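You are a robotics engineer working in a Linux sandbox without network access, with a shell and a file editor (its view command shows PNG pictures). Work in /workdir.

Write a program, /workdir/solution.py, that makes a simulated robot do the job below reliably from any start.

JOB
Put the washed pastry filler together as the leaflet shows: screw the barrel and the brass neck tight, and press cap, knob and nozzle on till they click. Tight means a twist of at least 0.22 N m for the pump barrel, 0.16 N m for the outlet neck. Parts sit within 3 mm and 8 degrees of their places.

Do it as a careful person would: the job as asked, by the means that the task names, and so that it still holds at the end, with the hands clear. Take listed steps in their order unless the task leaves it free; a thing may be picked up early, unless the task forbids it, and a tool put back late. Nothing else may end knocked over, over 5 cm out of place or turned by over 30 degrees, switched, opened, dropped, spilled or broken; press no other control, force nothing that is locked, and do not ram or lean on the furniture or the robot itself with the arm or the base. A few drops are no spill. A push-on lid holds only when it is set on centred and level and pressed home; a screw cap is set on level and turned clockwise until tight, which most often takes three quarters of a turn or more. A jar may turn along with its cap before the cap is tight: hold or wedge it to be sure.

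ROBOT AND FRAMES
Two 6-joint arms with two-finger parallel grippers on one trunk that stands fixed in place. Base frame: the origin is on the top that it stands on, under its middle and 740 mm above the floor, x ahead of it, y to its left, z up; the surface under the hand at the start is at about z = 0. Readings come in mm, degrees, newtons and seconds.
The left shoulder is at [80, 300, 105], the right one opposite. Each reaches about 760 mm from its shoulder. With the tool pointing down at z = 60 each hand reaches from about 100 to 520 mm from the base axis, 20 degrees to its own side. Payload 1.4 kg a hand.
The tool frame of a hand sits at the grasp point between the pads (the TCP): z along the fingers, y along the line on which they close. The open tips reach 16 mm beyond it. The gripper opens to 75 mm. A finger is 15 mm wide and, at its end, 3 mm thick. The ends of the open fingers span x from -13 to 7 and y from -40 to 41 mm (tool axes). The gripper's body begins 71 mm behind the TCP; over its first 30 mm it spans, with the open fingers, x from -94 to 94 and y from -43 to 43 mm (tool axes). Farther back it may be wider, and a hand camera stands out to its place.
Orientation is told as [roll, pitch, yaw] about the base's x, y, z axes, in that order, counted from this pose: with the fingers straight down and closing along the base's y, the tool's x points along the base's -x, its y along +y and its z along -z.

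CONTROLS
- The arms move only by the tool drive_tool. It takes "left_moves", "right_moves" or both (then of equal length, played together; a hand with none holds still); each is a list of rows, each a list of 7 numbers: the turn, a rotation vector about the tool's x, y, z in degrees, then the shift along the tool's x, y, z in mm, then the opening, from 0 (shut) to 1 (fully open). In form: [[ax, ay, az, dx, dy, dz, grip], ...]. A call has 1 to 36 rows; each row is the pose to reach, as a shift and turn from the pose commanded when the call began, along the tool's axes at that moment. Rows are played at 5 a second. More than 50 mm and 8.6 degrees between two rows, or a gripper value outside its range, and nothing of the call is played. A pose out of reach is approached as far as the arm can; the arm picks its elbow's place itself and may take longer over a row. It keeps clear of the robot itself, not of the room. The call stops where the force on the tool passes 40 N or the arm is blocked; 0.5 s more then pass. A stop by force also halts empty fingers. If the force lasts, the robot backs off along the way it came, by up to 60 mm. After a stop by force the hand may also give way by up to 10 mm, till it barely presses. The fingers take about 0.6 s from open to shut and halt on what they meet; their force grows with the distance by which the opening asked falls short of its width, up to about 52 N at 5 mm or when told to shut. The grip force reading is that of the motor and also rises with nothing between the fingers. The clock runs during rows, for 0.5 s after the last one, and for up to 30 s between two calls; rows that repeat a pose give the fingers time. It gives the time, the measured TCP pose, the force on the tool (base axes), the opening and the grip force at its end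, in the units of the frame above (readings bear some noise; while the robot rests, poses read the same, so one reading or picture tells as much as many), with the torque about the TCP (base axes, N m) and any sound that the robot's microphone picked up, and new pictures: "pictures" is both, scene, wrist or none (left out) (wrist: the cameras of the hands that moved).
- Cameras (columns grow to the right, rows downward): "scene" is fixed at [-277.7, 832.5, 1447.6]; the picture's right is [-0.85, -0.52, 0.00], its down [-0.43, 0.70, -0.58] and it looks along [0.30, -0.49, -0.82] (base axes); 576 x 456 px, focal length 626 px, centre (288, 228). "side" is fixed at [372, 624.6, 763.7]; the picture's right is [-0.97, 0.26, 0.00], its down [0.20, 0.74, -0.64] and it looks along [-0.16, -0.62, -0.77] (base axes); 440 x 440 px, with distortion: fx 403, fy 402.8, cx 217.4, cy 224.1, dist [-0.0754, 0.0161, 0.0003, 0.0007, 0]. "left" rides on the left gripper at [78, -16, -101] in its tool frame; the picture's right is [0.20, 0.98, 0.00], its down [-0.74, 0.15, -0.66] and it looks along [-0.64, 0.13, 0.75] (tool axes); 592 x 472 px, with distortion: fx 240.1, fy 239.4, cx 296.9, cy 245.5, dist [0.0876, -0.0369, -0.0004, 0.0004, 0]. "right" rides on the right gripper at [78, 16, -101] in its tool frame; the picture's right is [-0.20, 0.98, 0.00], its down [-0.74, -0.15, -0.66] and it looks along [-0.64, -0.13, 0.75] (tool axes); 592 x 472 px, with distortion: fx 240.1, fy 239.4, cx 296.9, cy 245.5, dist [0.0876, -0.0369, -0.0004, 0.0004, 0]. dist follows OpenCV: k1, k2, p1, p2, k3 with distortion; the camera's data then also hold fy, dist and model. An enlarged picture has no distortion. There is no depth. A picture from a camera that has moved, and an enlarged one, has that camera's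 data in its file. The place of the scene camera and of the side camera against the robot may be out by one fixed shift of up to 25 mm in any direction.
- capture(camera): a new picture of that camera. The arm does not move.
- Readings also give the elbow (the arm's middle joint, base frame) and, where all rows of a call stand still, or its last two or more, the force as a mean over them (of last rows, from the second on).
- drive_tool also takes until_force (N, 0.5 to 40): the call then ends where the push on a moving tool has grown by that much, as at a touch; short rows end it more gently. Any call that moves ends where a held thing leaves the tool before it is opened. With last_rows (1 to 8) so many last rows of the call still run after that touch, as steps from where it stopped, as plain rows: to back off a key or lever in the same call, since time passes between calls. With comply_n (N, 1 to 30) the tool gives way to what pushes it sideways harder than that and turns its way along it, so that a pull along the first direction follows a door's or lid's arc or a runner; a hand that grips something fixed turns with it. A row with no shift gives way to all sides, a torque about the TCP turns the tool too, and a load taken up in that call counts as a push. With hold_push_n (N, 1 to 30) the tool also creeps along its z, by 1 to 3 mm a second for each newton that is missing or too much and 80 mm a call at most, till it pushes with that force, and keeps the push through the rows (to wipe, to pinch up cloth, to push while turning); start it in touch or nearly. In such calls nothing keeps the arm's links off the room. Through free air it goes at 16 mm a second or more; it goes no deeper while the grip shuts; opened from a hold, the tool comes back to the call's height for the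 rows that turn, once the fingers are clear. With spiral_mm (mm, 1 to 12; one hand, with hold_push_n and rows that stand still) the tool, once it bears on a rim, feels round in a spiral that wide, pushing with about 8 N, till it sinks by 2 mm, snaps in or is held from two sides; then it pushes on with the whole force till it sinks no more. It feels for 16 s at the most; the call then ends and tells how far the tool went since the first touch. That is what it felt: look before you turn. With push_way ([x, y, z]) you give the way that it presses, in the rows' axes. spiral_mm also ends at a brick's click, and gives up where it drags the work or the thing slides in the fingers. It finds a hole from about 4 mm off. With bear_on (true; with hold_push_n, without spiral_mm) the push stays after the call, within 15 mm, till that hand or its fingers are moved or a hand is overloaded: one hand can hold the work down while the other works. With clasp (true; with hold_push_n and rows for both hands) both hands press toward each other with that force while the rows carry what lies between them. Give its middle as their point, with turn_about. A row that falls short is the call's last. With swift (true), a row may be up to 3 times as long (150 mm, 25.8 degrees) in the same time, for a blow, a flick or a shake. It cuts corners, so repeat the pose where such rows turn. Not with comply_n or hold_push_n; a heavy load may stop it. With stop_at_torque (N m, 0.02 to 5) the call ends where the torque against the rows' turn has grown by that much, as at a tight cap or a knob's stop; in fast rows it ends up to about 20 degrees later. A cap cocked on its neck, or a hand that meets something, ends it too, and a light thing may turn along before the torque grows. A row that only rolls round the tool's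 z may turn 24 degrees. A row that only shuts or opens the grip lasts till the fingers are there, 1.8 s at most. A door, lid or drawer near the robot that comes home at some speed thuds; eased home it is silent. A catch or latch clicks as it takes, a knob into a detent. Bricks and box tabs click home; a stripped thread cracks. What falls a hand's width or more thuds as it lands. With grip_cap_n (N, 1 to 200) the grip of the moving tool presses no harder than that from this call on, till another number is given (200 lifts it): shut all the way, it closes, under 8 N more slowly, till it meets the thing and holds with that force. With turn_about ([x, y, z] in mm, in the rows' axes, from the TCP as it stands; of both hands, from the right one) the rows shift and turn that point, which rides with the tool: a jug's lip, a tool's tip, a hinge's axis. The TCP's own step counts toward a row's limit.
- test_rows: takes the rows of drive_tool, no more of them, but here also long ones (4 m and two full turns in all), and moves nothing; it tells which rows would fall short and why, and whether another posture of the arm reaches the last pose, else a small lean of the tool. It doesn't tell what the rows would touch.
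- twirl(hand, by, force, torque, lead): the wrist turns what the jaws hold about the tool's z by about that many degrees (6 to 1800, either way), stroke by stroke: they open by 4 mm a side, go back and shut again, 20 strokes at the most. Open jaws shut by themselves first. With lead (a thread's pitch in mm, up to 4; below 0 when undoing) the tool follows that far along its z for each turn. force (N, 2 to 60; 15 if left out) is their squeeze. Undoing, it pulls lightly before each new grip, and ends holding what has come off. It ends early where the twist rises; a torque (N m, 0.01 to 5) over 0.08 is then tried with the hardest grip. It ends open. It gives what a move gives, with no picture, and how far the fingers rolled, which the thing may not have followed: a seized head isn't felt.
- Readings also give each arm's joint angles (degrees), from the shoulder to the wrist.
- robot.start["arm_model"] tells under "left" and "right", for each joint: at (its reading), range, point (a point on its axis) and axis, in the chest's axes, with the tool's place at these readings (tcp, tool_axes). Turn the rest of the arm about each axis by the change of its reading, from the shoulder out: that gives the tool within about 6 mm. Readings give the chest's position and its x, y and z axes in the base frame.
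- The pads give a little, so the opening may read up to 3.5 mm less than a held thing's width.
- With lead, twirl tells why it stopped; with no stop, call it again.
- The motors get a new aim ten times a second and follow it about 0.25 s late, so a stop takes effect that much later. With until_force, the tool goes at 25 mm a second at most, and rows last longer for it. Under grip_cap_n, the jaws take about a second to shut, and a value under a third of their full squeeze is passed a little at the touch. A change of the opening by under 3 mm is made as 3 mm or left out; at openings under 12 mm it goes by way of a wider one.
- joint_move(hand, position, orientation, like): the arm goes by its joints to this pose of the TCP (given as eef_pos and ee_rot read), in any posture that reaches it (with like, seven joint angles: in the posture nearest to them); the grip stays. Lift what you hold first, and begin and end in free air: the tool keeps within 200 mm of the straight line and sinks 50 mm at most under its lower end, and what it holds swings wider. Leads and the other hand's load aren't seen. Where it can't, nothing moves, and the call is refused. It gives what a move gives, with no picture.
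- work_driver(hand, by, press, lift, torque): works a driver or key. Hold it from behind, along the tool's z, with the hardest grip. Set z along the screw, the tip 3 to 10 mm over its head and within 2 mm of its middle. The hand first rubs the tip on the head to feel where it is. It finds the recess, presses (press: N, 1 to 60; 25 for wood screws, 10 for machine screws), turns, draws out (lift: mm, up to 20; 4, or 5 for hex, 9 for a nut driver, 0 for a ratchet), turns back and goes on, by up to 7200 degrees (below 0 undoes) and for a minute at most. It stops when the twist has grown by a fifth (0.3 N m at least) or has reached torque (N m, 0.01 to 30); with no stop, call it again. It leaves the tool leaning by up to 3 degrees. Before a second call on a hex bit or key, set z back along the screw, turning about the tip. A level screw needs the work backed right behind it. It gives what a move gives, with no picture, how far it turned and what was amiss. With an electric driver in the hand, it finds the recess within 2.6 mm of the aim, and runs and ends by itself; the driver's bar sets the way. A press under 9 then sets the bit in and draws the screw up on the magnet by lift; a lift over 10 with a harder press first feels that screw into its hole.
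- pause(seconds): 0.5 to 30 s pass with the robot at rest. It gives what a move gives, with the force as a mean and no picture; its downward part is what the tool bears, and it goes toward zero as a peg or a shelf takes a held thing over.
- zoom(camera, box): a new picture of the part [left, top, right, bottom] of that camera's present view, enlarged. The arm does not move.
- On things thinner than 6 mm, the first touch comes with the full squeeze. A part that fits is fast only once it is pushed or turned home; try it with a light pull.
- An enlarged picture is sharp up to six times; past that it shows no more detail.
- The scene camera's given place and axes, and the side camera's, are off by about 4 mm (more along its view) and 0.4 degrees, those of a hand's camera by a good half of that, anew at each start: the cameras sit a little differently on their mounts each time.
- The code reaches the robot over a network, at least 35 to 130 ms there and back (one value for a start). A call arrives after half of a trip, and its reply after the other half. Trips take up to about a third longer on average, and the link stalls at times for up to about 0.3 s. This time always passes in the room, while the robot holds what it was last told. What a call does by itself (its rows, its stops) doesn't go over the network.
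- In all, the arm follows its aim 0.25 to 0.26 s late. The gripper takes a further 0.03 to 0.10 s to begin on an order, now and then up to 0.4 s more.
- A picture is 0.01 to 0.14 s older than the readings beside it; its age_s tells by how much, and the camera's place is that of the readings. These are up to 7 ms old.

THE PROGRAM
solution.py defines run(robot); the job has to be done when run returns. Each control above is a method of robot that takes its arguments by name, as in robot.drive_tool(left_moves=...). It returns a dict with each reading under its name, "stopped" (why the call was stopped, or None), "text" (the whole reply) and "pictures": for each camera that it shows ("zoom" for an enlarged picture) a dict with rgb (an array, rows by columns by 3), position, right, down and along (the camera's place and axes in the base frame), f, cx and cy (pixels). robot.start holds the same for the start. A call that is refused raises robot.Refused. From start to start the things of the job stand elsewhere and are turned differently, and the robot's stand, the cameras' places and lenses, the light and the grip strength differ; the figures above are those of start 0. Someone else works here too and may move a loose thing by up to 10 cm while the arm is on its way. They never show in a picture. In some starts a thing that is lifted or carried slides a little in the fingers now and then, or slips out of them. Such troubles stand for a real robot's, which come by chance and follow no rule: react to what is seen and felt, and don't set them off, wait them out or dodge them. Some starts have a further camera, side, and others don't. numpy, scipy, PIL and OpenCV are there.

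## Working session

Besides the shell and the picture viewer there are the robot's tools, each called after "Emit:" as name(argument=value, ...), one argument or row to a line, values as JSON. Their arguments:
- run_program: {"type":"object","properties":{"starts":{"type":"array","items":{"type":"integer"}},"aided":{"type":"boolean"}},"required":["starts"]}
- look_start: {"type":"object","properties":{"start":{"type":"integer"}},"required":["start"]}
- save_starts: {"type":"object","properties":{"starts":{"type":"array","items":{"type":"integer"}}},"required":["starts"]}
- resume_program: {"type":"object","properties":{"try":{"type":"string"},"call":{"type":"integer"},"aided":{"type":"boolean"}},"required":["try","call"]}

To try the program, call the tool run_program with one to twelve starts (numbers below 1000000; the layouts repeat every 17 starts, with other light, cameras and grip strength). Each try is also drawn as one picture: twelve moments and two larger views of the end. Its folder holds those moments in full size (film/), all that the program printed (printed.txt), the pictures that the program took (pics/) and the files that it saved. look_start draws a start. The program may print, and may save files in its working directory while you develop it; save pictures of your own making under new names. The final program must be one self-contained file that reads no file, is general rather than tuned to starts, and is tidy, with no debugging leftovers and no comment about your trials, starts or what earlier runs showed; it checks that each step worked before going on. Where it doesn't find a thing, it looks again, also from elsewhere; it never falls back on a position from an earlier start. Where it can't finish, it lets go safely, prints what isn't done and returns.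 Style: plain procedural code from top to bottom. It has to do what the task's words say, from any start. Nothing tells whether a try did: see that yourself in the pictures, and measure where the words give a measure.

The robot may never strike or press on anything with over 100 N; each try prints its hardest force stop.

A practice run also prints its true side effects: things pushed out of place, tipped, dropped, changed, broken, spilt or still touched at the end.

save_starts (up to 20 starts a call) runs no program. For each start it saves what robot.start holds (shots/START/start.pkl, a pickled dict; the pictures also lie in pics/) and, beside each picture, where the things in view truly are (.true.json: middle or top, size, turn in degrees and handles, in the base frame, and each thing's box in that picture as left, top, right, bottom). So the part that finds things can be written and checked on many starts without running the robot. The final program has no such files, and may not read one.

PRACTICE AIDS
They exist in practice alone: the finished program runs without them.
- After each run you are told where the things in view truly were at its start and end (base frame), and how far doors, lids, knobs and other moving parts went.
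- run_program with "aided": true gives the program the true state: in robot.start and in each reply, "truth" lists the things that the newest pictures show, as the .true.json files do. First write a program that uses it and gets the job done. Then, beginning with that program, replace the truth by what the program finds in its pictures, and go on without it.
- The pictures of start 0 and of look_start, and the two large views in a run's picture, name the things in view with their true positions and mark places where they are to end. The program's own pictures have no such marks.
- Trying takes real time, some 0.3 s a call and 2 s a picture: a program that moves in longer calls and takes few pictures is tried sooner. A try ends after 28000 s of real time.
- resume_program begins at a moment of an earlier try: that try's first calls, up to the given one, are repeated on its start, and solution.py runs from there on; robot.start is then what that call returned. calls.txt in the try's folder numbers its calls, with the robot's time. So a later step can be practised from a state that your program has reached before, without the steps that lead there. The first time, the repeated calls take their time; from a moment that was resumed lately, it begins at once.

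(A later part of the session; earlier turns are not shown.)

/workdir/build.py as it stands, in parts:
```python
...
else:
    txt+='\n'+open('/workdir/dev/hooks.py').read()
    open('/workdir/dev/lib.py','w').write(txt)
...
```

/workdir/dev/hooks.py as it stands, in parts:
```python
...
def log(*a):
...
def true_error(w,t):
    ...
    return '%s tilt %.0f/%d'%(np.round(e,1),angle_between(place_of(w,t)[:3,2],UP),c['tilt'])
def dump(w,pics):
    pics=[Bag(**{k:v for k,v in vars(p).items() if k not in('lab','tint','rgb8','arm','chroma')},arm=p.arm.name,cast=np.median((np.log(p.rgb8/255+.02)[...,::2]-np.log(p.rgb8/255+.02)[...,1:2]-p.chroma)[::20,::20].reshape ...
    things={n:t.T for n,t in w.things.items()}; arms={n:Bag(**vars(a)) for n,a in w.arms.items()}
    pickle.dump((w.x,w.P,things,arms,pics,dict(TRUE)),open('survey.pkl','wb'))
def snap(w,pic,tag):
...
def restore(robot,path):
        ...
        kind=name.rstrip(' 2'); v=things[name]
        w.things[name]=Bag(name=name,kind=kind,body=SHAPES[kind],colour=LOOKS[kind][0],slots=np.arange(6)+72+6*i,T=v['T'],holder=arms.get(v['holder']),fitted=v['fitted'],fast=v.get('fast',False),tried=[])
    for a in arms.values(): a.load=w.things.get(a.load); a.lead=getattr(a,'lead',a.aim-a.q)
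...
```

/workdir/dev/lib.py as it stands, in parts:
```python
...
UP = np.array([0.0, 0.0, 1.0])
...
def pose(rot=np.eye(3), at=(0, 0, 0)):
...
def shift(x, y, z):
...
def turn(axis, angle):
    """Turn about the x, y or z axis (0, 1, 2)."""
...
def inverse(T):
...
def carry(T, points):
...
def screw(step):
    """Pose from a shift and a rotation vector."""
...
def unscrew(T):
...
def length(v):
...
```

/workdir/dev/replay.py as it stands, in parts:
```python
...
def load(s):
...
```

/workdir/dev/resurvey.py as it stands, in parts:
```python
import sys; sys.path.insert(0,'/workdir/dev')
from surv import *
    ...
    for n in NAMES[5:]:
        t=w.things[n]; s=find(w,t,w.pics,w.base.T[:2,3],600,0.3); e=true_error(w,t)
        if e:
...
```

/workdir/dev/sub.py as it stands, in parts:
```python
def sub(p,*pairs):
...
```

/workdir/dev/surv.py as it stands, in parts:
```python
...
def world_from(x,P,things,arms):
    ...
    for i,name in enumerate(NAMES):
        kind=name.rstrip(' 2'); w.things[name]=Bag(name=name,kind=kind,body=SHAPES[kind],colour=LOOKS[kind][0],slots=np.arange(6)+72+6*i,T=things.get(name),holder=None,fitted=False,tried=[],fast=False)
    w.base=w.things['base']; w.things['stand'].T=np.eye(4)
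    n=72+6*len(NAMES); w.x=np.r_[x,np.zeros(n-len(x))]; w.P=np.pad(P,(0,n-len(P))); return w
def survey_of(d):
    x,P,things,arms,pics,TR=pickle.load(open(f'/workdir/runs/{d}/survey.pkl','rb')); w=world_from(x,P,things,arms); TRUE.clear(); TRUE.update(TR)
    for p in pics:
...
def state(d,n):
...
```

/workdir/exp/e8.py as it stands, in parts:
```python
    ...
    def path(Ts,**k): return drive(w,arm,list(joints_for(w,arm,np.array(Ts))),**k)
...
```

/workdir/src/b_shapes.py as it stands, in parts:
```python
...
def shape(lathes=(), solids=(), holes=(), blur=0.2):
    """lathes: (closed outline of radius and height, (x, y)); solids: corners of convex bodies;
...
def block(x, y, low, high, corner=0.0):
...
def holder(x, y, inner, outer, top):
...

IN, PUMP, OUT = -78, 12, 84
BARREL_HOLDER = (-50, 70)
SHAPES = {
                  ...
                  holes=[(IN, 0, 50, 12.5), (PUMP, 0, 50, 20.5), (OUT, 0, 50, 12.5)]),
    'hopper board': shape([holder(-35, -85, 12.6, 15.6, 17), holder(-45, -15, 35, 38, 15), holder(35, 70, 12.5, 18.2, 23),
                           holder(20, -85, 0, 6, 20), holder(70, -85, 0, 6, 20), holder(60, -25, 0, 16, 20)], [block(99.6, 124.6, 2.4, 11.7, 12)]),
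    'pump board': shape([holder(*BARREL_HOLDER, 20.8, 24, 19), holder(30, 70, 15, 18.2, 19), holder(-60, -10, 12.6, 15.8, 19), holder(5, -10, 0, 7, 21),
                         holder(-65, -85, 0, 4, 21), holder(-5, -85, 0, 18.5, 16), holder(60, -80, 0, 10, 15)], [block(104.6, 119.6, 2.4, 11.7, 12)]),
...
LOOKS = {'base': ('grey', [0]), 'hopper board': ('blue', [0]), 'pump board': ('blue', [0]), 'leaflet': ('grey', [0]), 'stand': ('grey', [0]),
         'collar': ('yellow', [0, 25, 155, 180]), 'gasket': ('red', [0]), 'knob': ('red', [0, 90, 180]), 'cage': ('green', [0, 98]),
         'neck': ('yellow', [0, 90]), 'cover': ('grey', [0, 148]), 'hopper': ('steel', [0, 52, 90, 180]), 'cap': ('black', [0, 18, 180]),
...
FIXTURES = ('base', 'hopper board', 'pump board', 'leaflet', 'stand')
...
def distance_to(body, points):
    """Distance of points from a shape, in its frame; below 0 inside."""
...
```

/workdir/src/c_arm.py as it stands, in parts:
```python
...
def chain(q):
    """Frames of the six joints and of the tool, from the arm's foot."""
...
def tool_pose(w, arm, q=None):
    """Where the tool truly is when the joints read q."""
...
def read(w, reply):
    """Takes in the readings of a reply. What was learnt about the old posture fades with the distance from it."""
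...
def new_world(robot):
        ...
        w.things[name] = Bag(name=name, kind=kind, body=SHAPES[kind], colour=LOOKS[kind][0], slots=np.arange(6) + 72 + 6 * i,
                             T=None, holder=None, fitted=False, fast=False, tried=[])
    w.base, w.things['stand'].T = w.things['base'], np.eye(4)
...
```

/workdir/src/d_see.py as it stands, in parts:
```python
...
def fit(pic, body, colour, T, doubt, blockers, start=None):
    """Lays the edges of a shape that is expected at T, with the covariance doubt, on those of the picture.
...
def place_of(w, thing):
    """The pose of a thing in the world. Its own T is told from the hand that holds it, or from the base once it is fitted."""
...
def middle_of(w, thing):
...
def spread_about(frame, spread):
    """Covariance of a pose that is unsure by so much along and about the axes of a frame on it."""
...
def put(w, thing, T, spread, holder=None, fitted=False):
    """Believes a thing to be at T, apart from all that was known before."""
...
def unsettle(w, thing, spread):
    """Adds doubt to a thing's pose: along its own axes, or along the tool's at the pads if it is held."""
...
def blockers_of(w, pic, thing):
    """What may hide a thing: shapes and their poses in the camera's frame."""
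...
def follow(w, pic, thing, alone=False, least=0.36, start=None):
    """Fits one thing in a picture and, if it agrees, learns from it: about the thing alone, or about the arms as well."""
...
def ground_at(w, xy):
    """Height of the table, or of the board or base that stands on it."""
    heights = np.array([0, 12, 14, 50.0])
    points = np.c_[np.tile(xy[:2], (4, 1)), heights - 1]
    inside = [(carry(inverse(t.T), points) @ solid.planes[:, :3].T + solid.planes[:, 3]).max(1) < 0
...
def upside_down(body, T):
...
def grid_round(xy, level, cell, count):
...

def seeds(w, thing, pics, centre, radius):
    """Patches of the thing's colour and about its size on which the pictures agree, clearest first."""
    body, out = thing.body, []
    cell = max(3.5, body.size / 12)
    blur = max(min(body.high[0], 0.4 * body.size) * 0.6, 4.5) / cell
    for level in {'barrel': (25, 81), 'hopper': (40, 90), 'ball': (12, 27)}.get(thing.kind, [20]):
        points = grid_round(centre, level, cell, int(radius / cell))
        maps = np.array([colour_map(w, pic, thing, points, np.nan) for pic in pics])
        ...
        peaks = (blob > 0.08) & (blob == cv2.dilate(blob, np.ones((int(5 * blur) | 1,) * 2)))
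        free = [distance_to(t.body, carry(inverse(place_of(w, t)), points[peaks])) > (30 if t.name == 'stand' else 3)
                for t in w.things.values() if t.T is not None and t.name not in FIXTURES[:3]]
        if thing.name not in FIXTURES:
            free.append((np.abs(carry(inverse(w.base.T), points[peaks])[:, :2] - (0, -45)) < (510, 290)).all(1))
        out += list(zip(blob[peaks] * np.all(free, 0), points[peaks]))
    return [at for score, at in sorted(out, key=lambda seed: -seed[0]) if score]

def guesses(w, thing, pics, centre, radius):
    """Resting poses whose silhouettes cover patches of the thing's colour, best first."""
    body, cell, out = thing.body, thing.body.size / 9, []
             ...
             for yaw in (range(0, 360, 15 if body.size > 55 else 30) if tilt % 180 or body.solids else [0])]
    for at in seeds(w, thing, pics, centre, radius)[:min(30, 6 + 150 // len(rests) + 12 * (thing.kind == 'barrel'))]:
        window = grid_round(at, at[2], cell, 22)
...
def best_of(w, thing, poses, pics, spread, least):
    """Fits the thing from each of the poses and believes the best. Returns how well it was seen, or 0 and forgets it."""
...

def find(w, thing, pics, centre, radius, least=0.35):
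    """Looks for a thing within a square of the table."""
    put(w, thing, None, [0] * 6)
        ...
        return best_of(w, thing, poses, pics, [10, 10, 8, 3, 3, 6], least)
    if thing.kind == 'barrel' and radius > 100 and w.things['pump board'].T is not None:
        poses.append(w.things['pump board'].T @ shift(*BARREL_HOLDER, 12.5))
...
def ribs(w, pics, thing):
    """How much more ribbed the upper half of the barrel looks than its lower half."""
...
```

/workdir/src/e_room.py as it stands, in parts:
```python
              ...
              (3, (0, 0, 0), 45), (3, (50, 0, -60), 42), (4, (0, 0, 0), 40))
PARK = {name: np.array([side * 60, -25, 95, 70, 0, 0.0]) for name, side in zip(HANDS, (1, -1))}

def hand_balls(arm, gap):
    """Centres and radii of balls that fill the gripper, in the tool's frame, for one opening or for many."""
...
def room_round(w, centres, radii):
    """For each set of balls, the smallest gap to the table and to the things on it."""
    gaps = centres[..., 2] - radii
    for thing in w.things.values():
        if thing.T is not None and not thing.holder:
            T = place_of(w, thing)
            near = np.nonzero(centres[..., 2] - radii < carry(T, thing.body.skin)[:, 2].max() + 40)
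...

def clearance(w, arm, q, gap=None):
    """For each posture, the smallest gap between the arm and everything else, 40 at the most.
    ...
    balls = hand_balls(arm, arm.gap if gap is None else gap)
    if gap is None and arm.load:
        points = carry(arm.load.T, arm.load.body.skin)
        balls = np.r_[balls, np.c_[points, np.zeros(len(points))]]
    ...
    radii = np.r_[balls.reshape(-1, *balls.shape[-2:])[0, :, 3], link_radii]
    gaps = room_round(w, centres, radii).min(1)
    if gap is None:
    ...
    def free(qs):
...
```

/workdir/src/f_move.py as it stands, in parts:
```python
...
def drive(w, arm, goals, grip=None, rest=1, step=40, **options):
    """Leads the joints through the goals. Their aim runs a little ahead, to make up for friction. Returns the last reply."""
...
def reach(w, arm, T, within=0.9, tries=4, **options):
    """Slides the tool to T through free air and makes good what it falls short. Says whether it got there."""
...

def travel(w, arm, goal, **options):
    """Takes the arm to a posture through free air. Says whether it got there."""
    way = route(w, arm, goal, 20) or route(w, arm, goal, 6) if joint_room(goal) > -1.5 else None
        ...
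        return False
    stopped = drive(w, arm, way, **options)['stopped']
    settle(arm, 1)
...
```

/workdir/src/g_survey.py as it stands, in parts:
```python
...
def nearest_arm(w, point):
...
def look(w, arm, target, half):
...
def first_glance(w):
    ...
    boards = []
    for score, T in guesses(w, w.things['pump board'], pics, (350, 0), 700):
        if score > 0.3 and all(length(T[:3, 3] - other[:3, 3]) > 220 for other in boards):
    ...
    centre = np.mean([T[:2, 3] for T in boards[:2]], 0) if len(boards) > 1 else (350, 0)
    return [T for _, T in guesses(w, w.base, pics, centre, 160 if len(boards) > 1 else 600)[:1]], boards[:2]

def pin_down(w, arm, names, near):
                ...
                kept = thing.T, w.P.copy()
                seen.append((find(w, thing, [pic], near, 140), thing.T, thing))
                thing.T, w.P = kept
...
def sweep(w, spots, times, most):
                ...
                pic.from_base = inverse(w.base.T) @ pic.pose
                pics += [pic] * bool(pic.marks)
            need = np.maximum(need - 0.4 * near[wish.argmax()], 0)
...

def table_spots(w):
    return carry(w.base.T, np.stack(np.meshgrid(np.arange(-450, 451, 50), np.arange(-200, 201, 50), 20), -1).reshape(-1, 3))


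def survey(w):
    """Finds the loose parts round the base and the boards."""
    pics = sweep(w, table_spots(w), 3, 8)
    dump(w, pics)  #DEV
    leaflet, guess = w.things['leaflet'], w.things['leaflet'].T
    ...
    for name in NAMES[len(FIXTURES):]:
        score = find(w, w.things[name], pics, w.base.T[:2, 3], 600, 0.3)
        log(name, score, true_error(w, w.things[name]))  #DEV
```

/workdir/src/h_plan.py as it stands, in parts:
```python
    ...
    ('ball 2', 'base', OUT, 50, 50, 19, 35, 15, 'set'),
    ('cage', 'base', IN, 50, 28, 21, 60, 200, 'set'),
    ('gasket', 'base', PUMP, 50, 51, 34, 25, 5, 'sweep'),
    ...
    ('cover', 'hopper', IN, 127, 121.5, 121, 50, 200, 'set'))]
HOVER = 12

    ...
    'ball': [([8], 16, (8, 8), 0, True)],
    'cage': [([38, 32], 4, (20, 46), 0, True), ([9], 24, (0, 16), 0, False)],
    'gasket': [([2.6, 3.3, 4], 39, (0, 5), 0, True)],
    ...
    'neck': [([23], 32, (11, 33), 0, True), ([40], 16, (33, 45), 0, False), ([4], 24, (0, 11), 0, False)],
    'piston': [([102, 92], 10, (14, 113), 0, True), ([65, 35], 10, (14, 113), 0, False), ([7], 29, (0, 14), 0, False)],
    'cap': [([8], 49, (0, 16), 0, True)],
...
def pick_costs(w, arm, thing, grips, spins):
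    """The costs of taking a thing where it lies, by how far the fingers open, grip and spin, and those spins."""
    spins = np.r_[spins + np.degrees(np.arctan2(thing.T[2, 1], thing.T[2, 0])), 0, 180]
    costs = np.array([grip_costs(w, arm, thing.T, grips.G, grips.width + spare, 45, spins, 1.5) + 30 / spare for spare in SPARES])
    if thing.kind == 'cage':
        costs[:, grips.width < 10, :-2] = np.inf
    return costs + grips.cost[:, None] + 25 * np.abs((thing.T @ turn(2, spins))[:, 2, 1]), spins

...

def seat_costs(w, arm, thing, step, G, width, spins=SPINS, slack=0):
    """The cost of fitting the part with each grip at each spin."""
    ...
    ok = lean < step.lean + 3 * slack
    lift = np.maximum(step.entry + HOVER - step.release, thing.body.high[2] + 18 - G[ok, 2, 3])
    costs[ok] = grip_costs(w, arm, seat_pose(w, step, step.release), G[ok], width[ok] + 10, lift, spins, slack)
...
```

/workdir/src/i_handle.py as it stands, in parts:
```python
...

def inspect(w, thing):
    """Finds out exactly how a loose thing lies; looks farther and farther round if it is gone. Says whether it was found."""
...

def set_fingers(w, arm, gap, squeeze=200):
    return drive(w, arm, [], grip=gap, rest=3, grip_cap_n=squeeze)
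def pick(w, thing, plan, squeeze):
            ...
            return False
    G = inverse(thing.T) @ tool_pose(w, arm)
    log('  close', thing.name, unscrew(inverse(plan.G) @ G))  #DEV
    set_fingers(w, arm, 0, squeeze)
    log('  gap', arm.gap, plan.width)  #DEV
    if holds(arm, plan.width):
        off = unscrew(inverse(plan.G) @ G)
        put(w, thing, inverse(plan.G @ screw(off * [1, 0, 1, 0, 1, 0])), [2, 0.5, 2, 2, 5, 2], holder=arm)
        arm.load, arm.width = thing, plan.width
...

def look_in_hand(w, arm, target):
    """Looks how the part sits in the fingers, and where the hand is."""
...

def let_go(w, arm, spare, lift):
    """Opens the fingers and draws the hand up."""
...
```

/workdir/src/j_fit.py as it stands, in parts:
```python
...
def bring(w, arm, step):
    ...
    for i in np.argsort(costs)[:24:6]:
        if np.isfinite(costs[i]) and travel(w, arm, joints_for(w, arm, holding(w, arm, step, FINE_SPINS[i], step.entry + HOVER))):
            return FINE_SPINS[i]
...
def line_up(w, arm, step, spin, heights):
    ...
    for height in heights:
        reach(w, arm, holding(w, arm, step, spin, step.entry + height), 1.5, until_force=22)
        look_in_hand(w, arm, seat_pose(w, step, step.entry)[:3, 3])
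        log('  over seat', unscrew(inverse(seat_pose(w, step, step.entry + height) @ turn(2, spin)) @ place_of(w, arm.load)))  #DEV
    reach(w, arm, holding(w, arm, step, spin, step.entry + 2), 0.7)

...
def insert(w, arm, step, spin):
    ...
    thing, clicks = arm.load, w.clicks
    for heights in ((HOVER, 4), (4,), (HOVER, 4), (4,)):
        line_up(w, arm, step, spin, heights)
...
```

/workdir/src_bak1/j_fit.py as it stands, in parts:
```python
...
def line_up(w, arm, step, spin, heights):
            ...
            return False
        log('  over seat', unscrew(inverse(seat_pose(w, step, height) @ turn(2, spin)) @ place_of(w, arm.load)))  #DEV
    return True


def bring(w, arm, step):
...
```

```bash
cd /workdir; cp -r src src_bak3; cat dev/sub.py; cat > /tmp/ed1.py <<'E'
import sys; sys.path.insert(0,'/workdir/dev')
from sub import sub
sub('src/b_shapes.py',
("""    'hopper board': shape([holder(-35, -85, 12.6, 15.6, 17), holder(-45, -15, 35, 38, 15), holder(35, 70, 12.5, 18.2, 23),
                           holder(20, -85, 0, 6, 20), holder(70, -85, 0, 6, 20), holder(60, -25, 0, 16, 20)], [block(99.6, 124.6, 2.4, 11.7, 12)]),
""","""    'hopper board': shape([holder(-35, -85, 12.6, 15.6, 17), holder(-45, -15, 35, 38, 15), holder(35, 70, 12.5, 18.2, 23)],
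                          [block(99.6, 124.6, 2.4, 11.7, 12), pedestal(20, -85, 6), pedestal(70, -85, 6), pedestal(60, -25, 16)]),
"""),
("""IN, PUMP, OUT = -78, 12, 84
""","""def pedestal(x, y, radius):
    return np.add(block(radius, radius, 12, 20, radius - 0.1), (x, y, 0))


IN, PUMP, OUT = -78, 12, 84
WALL = 400
"""),
("'knob': ('red', [0, 90, 180])","'knob': ('red', [0, 54, 90, 126, 180])"))
sub('src/d_see.py',
("heights = np.array([0, 12, 14, 50.0])\n    points = np.c_[np.tile(xy[:2], (4, 1)), heights - 1]","heights = np.array([0, 12, 14, 20, 50.0])\n    points = np.c_[np.tile(xy[:2], (len(heights), 1)), heights - 1]"),
("""def seeds(w, thing, pics, centre, radius):
    \"\"\"Patches of the thing's colour and about its size on which the pictures agree, clearest first.\"\"\"
    body, out = thing.body, []
""","""def seeds(w, thing, pics, spots, radius):
    \"\"\"Patches near the spots, of the thing's colour and about its size, on which the pictures agree; clearest first.\"\"\"
    body, spots, out = thing.body, np.array(spots)[:, :2], []
"""),
("points = grid_round(centre, level, cell, int(radius / cell))","points = grid_round((spots.min(0) + spots.max(0)) / 2, level, cell, int((np.ptp(spots, axis=0).max() / 2 + radius) / cell))"),
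("""> (30 if t.name == 'stand' else 3)
                for t in w.things.values() if t.T is not None and t.name not in FIXTURES[:3]]
        if thing.name not in FIXTURES:
            free.append((np.abs(carry(inverse(w.base.T), points[peaks])[:, :2] - (0, -45)) < (510, 290)).all(1))
""","""> (30 if t.name == 'stand' and not thing.tried else 3)
                for t in w.things.values() if t.T is not None and t.name not in FIXTURES[:3]]
        free += [length(points[peaks][:, :2] - place[:2]) > 25 for place in thing.not_at]
        free.append(np.abs(points[peaks][:, None, :2] - spots).max(2).min(1) <= radius)
"""),
("def guesses(w, thing, pics, centre, radius):","def guesses(w, thing, pics, spots, radius):"),
("for at in seeds(w, thing, pics, centre, radius)","for at in seeds(w, thing, pics, spots, radius)"),
("""def find(w, thing, pics, centre, radius, least=0.35):
    \"\"\"Looks for a thing within a square of the table.\"\"\"""","""def find(w, thing, pics, spots, radius, least=0.35):
    \"\"\"Looks for a thing round some spots of the table.\"\"\""""),
("guesses(w, thing, pics, centre, radius):\n        alike","guesses(w, thing, pics, spots, radius):\n        alike"),
("thing.kind == 'barrel' and radius > 100 and","thing.kind == 'barrel' and len(spots) > 1 and not thing.not_at and"))
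sub('src/c_arm.py',("fast=False, tried=[])","fast=False, tried=[], not_at=[])"))
sub('dev/hooks.py',("tried=[])","tried=[],not_at=[])"))
sub('dev/surv.py',("tried=[],","tried=[],not_at=[],"))
sub('dev/resurvey.py',("w.base.T[:2,3],600,0.3","work_spots(w),60,0.3"))
sub('src/e_room.py',
("""PARK = {""","""# The room round both feet that the robot keeps its hands out of, seen from either foot.
FEET = shape([([(0, -64), (78, -64), (78, 80), (0, 80)], (0, y)) for y in (-600, 0, 600)],
             [np.add(block(46, 117, -64, -14), (0, y, 0)) for y in (-600, 0, 600)])
PARK = {"""),
("""    gaps = centres[..., 2] - radii
""","""    gaps = centres[..., 2] - radii
    if w.base.T is not None:
        gaps = np.minimum(gaps, WALL - (centres - w.base.T[:3, 3]) @ w.base.T[:3, 1] - radii)
"""),
("""def clearance(w, arm, q, gap=None):""","""def room_to_itself(q, balls):
    \"\"\"For each posture, the gap between the hand and the arms' feet, or between its camera and its upper arm.\"\"\"
    frames = chain(q)
    centres, radii = carry(frames[-1], balls[..., :3]), np.broadcast_to(balls[..., 3], (len(q), balls.shape[-2]))
    camera = carry(inverse(frames[1]), centres[:, -1:])[:, 0]
    gaps = length(camera - np.clip(camera, 0, 264 * UP)) - radii[:, -1] - 42
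    near = length(frames[-1][:, :2, 3] - np.round(frames[-1][:, :2, 3] / 600) * (0, 600)) < 280
    to_feet = distance_to(FEET, centres[near, :-1].reshape(-1, 3)).reshape(radii[near, :-1].shape) - radii[near, :-1]
    gaps[near] = np.minimum(gaps[near], to_feet.min(1))
    return gaps


def clearance(w, arm, q, gap=None):"""),
("""    if gap is None and arm.load:
        points""","""    own = room_to_itself(q, balls)
    if gap is None and arm.load:
        points"""),
("gaps = room_round(w, centres, radii).min(1)","gaps = np.minimum(room_round(w, centres, radii).min(1), own)"))
sub('src/f_move.py',
("stopped = drive(w, arm, way, **options)['stopped']","stopped = drive(w, arm, way, step=14 if arm.load else 40)['stopped']"),
("def travel(w, arm, goal, **options):\n    \"\"\"Takes the arm to a posture through free air.","def travel(w, arm, goal):\n    \"\"\"Takes the arm to a posture through free air, gently if it carries something."))
sub('src/g_survey.py',
("pics, (350, 0), 700)","pics, [(350, 0)], 700)"),
("guesses(w, w.base, pics, centre, 160","guesses(w, w.base, pics, [centre], 160"),
("find(w, thing, [pic], near, 140)","find(w, thing, [pic], [near], 140)"),
("pics += [pic] * bool(pic.marks)","pics.append(pic)"),
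("""def table_spots(w):
    return carry(w.base.T, np.stack(np.meshgrid(np.arange(-450, 451, 50), np.arange(-200, 201, 50), 20), -1).reshape(-1, 3))
""","""def table_spots(w, along=700, ahead=WALL - 25, behind=425):
    \"\"\"Spots within reach on the table: so far to either side of the base, toward the wall and toward the robot.\"\"\"
    spots = np.stack(np.meshgrid(np.arange(-along, along + 1, 50), np.arange(-behind, ahead + 1, 50), 20), -1)
    spots = carry(w.base.T, spots.reshape(-1, 3))
    return spots[[length(spot - nearest_arm(w, spot).foot[:3, 3]) < 750 for spot in spots]]
"""),
("""    pics = sweep(w, table_spots(w), 3, 8)
""","""    pics = [pic for pic in sweep(w, table_spots(w, 450, 200, 200), 3, 8) if pic.marks]
"""),
("find(w, w.things[name], pics, w.base.T[:2, 3], 600, 0.3)","find(w, w.things[name], pics, table_spots(w, 450, 200, 250), 50, 0.3)"))
sub('dev/resurvey.py',("work_spots(w),60","table_spots(w,450,200,250),50"))
sub('src/h_plan.py',
("('cage', 'base', IN, 50, 28, 21, 60, 200, 'set')","('cage', 'base', IN, 50, 32, 21, 60, 200, 'set')"),
("HOVER = 12","HOVER = 20"),
("'cage': [([38, 32], 4, (20, 46), 0, True)","'cage': [([38, 32, 26], 13, (20, 46), 0, True)"),
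("'piston': [([102, 92], 10","'piston': [([92, 86], 10"),
("""    spins = np.r_[spins + np.degrees(np.arctan2(thing.T[2, 1], thing.T[2, 0])), 0, 180]
""","""    spins = spins + np.degrees(np.arctan2(thing.T[2, 1], thing.T[2, 0]))
"""),
("""        costs[:, grips.width < 10, :-2] = np.inf
""","""        costs += 6 * np.abs(np.sin(np.radians(spins)))
"""),
("    lift = np.maximum(step.entry + HOVER - step.release,","    lift = np.maximum(approach(step)[0] - step.release,"),
("""def seat_costs(""","""def approach(step):
    \"\"\"The heights at which a part stops over its seat to be lined up. The hopper passes over the cage's stem first.\"\"\"
    return step.entry + np.array((17 + HOVER, 17 + 4, 4) if step.name == 'hopper' else (HOVER, 4))


def seat_costs("""))
sub('src/j_fit.py',
("FINE_SPINS[i], step.entry + HOVER)","FINE_SPINS[i], approach(step)[0])"),
("""        reach(w, arm, holding(w, arm, step, spin, step.entry + height), 1.5, until_force=22)
""","""        reach(w, arm, holding(w, arm, step, spin, height), 1.5, until_force=22)
"""),
("""        log('  over seat', unscrew(inverse(seat_pose(w, step, step.entry + height) @ turn(2, spin)) @ place_of(w, arm.load)))  #DEV
""","""        log('  over seat', unscrew(inverse(seat_pose(w, step, height) @ turn(2, spin)) @ place_of(w, arm.load)))  #DEV
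        if height > heights[-1] and off_seat(w, arm.load, step) > 2:
            reach(w, arm, holding(w, arm, step, spin, height), 1.2, until_force=22)
"""),
("for heights in ((HOVER, 4), (4,), (HOVER, 4), (4,)):","for heights in (approach(step), approach(step)[-1:]) * 2:"))
s=open('src/i_handle.py').read()
a=s.index('def inspect(w, thing):'); b=s.index('def set_fingers')
s=s[:a]+'''def look_alikes(thing):
    """The pose of a thing, and those that are easily taken for it."""
    if thing.kind == 'cage':
        return [thing.T @ turn(2, spin) for spin in (0, 45, 90, 135)]
    return [thing.T] + [upside_down(thing.body, thing.T)] * (thing.kind in ('knob', 'cap', 'collar', 'neck'))


def examine(w, thing):
    """Finds out from close by exactly how a loose thing lies. Says whether it is there."""
    point, known = middle_of(w, thing), [thing.T]
    pics = close_looks(w, point, 170 + thing.body.size, 70 + thing.body.size, (15, 45))
    if pics and find(w, thing, pics, [point], 30):
        known += look_alikes(thing)
    score = best_of(w, thing, known, pics, [3, 3, 3, 7, 7, 15], 0.35)
    if score and thing.kind == 'barrel': log('ribs', ribs(w, pics, thing))  #DEV
    if score and thing.kind == 'barrel' and ribs(w, pics, thing) < 0:
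        put(w, thing, upside_down(thing.body, thing.T), [1.2, 1.2, 1.2, 3, 3, 6])
    log('inspect', thing.name, point, score, true_error(w, thing))  #DEV
    for i, pic in enumerate(pics): snap(w, pic, thing.name + '_i%d' % i)  #DEV
    if score:
        lowest = min(carry(thing.T, thing.body.skin), key=lambda corner: corner[2])
        thing.T = shift(0, 0, np.clip(ground_at(w, lowest) - lowest[2], 0, 4) * (thing.kind != 'ball')) @ thing.T
    return bool(score)


def inspect(w, thing):
    """Finds out how a loose thing lies; searches in wider and wider rings if it is gone. Says whether it was found."""
    point = middle_of(w, w.base if thing.T is None else thing)
    if thing.T is not None and examine(w, thing):
        return True
    spots = table_spots(w)
    away = length((spots - point)[:, :2])
    for near, far in ((0, 170), (140, 400), (370, 2000), (0, 400)):
        ring, thing.not_at = spots[(away >= near) & (away < far)], []
        pics = sweep(w, ring, 3, 8) if len(ring) else []
        log('search', thing.name, near, far, len(pics), TRUE.get(thing.name))  #DEV
        dump(w, pics, 'search%d' % DEV.n)  #DEV
        while pics and len(thing.not_at) < 3 and find(w, thing, pics, ring, 40, 0.3):
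            place = middle_of(w, thing)
            if examine(w, thing):
                thing.not_at = []
                return True
            thing.not_at.append(place)
    return False


'''+s[b:]
a=s.index('def look_in_hand'); b=s.index('def let_go')
s=s[:a]+'''def slid_pose(w, pic, thing):
    """Where a held part sits if the picture clearly shows it slid down or swung round between the pads; else None."""
    tool, blockers, marks = tool_pose(w, thing.holder), blockers_of(w, pic, thing), []
    for fall, swing in ((0, 0), (6, 0), (12, 0), (18, 0), (25, 0), (4, -15), (4, 15), (8, -35), (8, 35)):
        T = pose(at=8 * UP - fall * tool[2, :3] * [1, 0, 1]) @ turn(1, swing) @ shift(0, 0, -8) @ thing.T
        doubt = spread_about(inverse(T) @ shift(0, 0, 8), [2.5, 0.7, 2.5, 1.5, 5, 1.5])
        found = fit(pic, thing.body, thing.colour, inverse(pic.pose) @ tool @ T, doubt, blockers)
        marks.append((found.match * min(found.share / 0.6, 1), T @ screw(found.step)) if found else (0, None))
        if marks[0][0] > 0.66:
            return None
    log('  slid?', np.array([mark for mark, _ in marks]))  #DEV
    mark, T = max(marks, key=lambda pair: pair[0])
    return T if mark > max(marks[0][0] + 0.06, 0.3) else None


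def look_in_hand(w, arm, target):
    """Looks how the part sits in the fingers, and where the hand is."""
    thing = arm.load
    pic = look(w, arm, target, thing.body.size + 40)
    T = slid_pose(w, pic, thing)
    if T is not None:
        log('SLID', unscrew(T @ inverse(thing.T)))  #DEV
        put(w, thing, T, [1.5, 0.5, 1.5, 1.5, 3, 1.5], holder=arm)
    for spread in ([0.5, 0.1, 0.5, 0.3, 1.5, 0.3], [4, 1, 4, 3, 15, 3]):
        unsettle(w, thing, spread)
        if seen(w, pic, thing):
            break


'''+s[b:]
open('src/i_handle.py','w').write(s)
sub('src/i_handle.py',
("""    G = inverse(thing.T) @ tool_pose(w, arm)
    log('  close', thing.name, unscrew(inverse(plan.G) @ G))  #DEV
    set_fingers(w, arm, 0, squeeze)
""","""    off = unscrew(inverse(thing.T @ plan.G) @ tool_pose(w, arm))
    log('  close', thing.name, off)  #DEV
    set_fingers(w, arm, 0, squeeze)
    if thing.kind == 'cage' and plan.width < 20:
        # The flat stem turns between the fingers until they hold its faces or its edges.
        plan.width, spin = (4, 0) if arm.gap < 7 else (13, 90)
        plan.G = turn(2, spin - np.degrees(np.arctan2(-plan.G[0, 1], plan.G[1, 1]))) @ plan.G
"""),
("""        off = unscrew(inverse(plan.G) @ G)
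""",""))
sub('dev/hooks.py',("def dump(w,pics):","def dump(w,pics,name='survey'):"),("open('survey.pkl','wb')","open(name+'.pkl','wb')"))
sub('dev/surv.py',("def survey_of(d):","def survey_of(d,name='survey'):"),("{d}/survey.pkl","{d}/{name}.pkl"))
E
python3 /tmp/ed1.py && python3 build.py && export OMP_NUM_THREADS=1 OPENBLAS_NUM_THREADS=1 && cat > /tmp/a7.py <<'E'
import sys,re; sys.path.insert(0,'/workdir/dev')
from surv import *
foot,mount,out=pickle.load(open('/workdir/runs/025_start0/probe.pkl','rb'))
b=hand_balls(Bag(mount=mount),45); free=[];edge=[]
for qs,r in out:
    if 'body' in r:
        n=int(re.findall(r'\(row (\d+)',r)[0]); free+=list(qs[:n-1])
        if n>7: edge.append(qs[n-1])
print('edge',np.sort(room_to_itself(np.array(edge),b)).round()[::4])
print(room_to_itself(np.array([[22.6,-48,136.4,59.4,0,5.8],[21,-38,133.7,62.5,-3,-1],[13.5,-9.3,138.7,61.6,0,9.4],[20.2,-29.4,130.2,77,-1.6,-12.9],[62.4,-1.3,143.2,65,22,-44.5],[-12.6,-37.2,138.1,61.9,9.4,13.3],[-27.6,-50,142.1,61.1,-1.5,12.4]]),b))
for run,ns in (('024_start22',(510,516,521,527)),('024_start30',(873,)),('024_start31',(95,878,943)),('023_start6',(118,121))):
    for n in ns:
        w,pic=state(run,n); t=pic.arm.load
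        for m in [t for t in w.things.values() if t.T is not None and (t.name in FIXTURES[:3] or t.fitted)]: follow(w,pic,m)
        t0=time.time(); e0=true_error(w,t); T=slid_pose(w,pic,t); dt=time.time()-t0
        if T is not None: t.T=T
        print(run,n,t.name,e0,'->',T is not None and true_error(w,t),'%.1fs'%dt,open('log.txt').readlines()[-1].strip()[-50:])
E
cd /tmp && python3 /tmp/a7.py
```

```text
def sub(p,*pairs):
    p='/workdir/'+p; s=open(p).read()
    for a,b in pairs:
        assert a in s,(p,a); s=s.replace(a,b)
    open(p,'w').write(s)
1905 lines
edge [-36. -24. -21. -19. -18. -18. -17. -16. -16. -15. -15. -14. -14. -13. -12. -11. -10. -10.  -9.  -9.  -8.  -8.  -7.  -7.  -6.  -6.  -6.  -5.  -4.  -4.  -3.  -2.  -2.  -0.   2.   6.  35.]
[ -4.67  -6.25  -9.09 -15.82  -7.59  -8.61 -10.51]
024_start22 510 piston [ 0.1 -0.1 17. ] tilt 2/1 -> [0.1 0.  0.3] tilt 2/1 0.2s id? [0.25 0.26 0.50 0.50 0.37 0.17 0.21 0.09 0.08]
024_start22 516 piston [-1.2  4.1 16.2] tilt 2/1 -> [-1.9  2.  -1.7] tilt 1/1 0.2s id? [0.31 0.41 0.38 0.54 0.47 0.23 0.35 0.17 0.19]
024_start22 521 piston [-0.9  2.8  7.4] tilt 1/1 -> [-1.4  0.5 -5.7] tilt 0/1 0.2s id? [0.41 0.38 0.53 0.47 0.41 0.25 0.49 0.18 0.20]
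024_start22 527 piston [0.4 7.  3.1] tilt 4/3 -> [-2.5 -2.2 -5.9] tilt 8/3 0.2s id? [0.39 0.34 0.39 0.43 0.38 0.20 0.51 0.15 0.26]
024_start30 873 hopper [-6.7 -1.7 13.2] tilt 0/2 -> [-1.8  0.2 -0.3] tilt 2/2 0.3s id? [0.20 0.71 0.71 0.71 0.42 0.40 0.28 0.19 0.15]
024_start31 95 ball [  1.8  -7.2 -10.8] tilt 2/24 -> False 0.1s id? [0.43 0.36 0.19 0.11 0.05 0.39 0.41 0.36 0.22]
024_start31 878 hopper [ -2.5   2.5 -11.2] tilt 0/6 -> False 0.0s id? [0.43 0.36 0.19 0.11 0.05 0.39 0.41 0.36 0.22]
024_start31 943 cover [-1.8  1.2  8.7] tilt 0/1 -> False 0.0s id? [0.43 0.36 0.19 0.11 0.05 0.39 0.41 0.36 0.22]
023_start6 118 ball 2 [ 0.1  4.5 -4. ] tilt 1/6 -> [  0.4   5.6 -12.6] tilt 31/6 0.1s id? [0.47 0.57 0.56 0.53 0.47 0.54 0.57 0.55 0.57]
023_start6 121 ball 2 [  3.8   0.8 -11. ] tilt 1/6 -> False 0.1s id? [0.53 0.51 0.42 0.41 0.44 0.47 0.51 0.41 0.49]
```

```bash
cd /workdir && ls && wc -l src/*.py && cat build.py && ls runs | tail -20
```

```text
build.py
dev
exp
pics
runs
shots
solution.py
src
src_bak1
src_bak2
src_bak3
start0
   77 src/a_head.py
  172 src/b_shapes.py
  130 src/c_arm.py
  401 src/d_see.py
  141 src/e_room.py
  127 src/f_move.py
  125 src/g_survey.py
  180 src/h_plan.py
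  187 src/i_handle.py
  284 src/j_fit.py
 1824 total
#!/usr/bin/env python3
"""build.py [final] [main file]: joins src/*.py into solution.py (lines marked #DEV are dropped in the final one)"""
import sys,glob,re
final='final' in sys.argv
mains=[a for a in sys.argv[1:] if a.endswith('.py')]
txt=''.join(open(f).read() for f in sorted(glob.glob('/workdir/src/[a-z]_*.py')))
if final:
    txt=''.join(l for l in txt.splitlines(True) if '#DEV' not in l).rstrip()+'\n'
else:
    txt+='\n'+open('/workdir/dev/hooks.py').read()
    open('/workdir/dev/lib.py','w').write(txt)
    for m in mains: txt+='\n'+open(m).read()
if final or mains: open('/workdir/solution.py','w').write(txt)
compile(txt,'s','exec'); print(len(txt.splitlines()),'lines')
020_start3
021_start3
022_start3
023_start0
023_start1
023_start2
023_start4
023_start5
023_start6
024_start17
024_start19
024_start21
024_start22
024_start23
024_start25
024_start26
024_start30
024_start31
024_start33
025_start0
```

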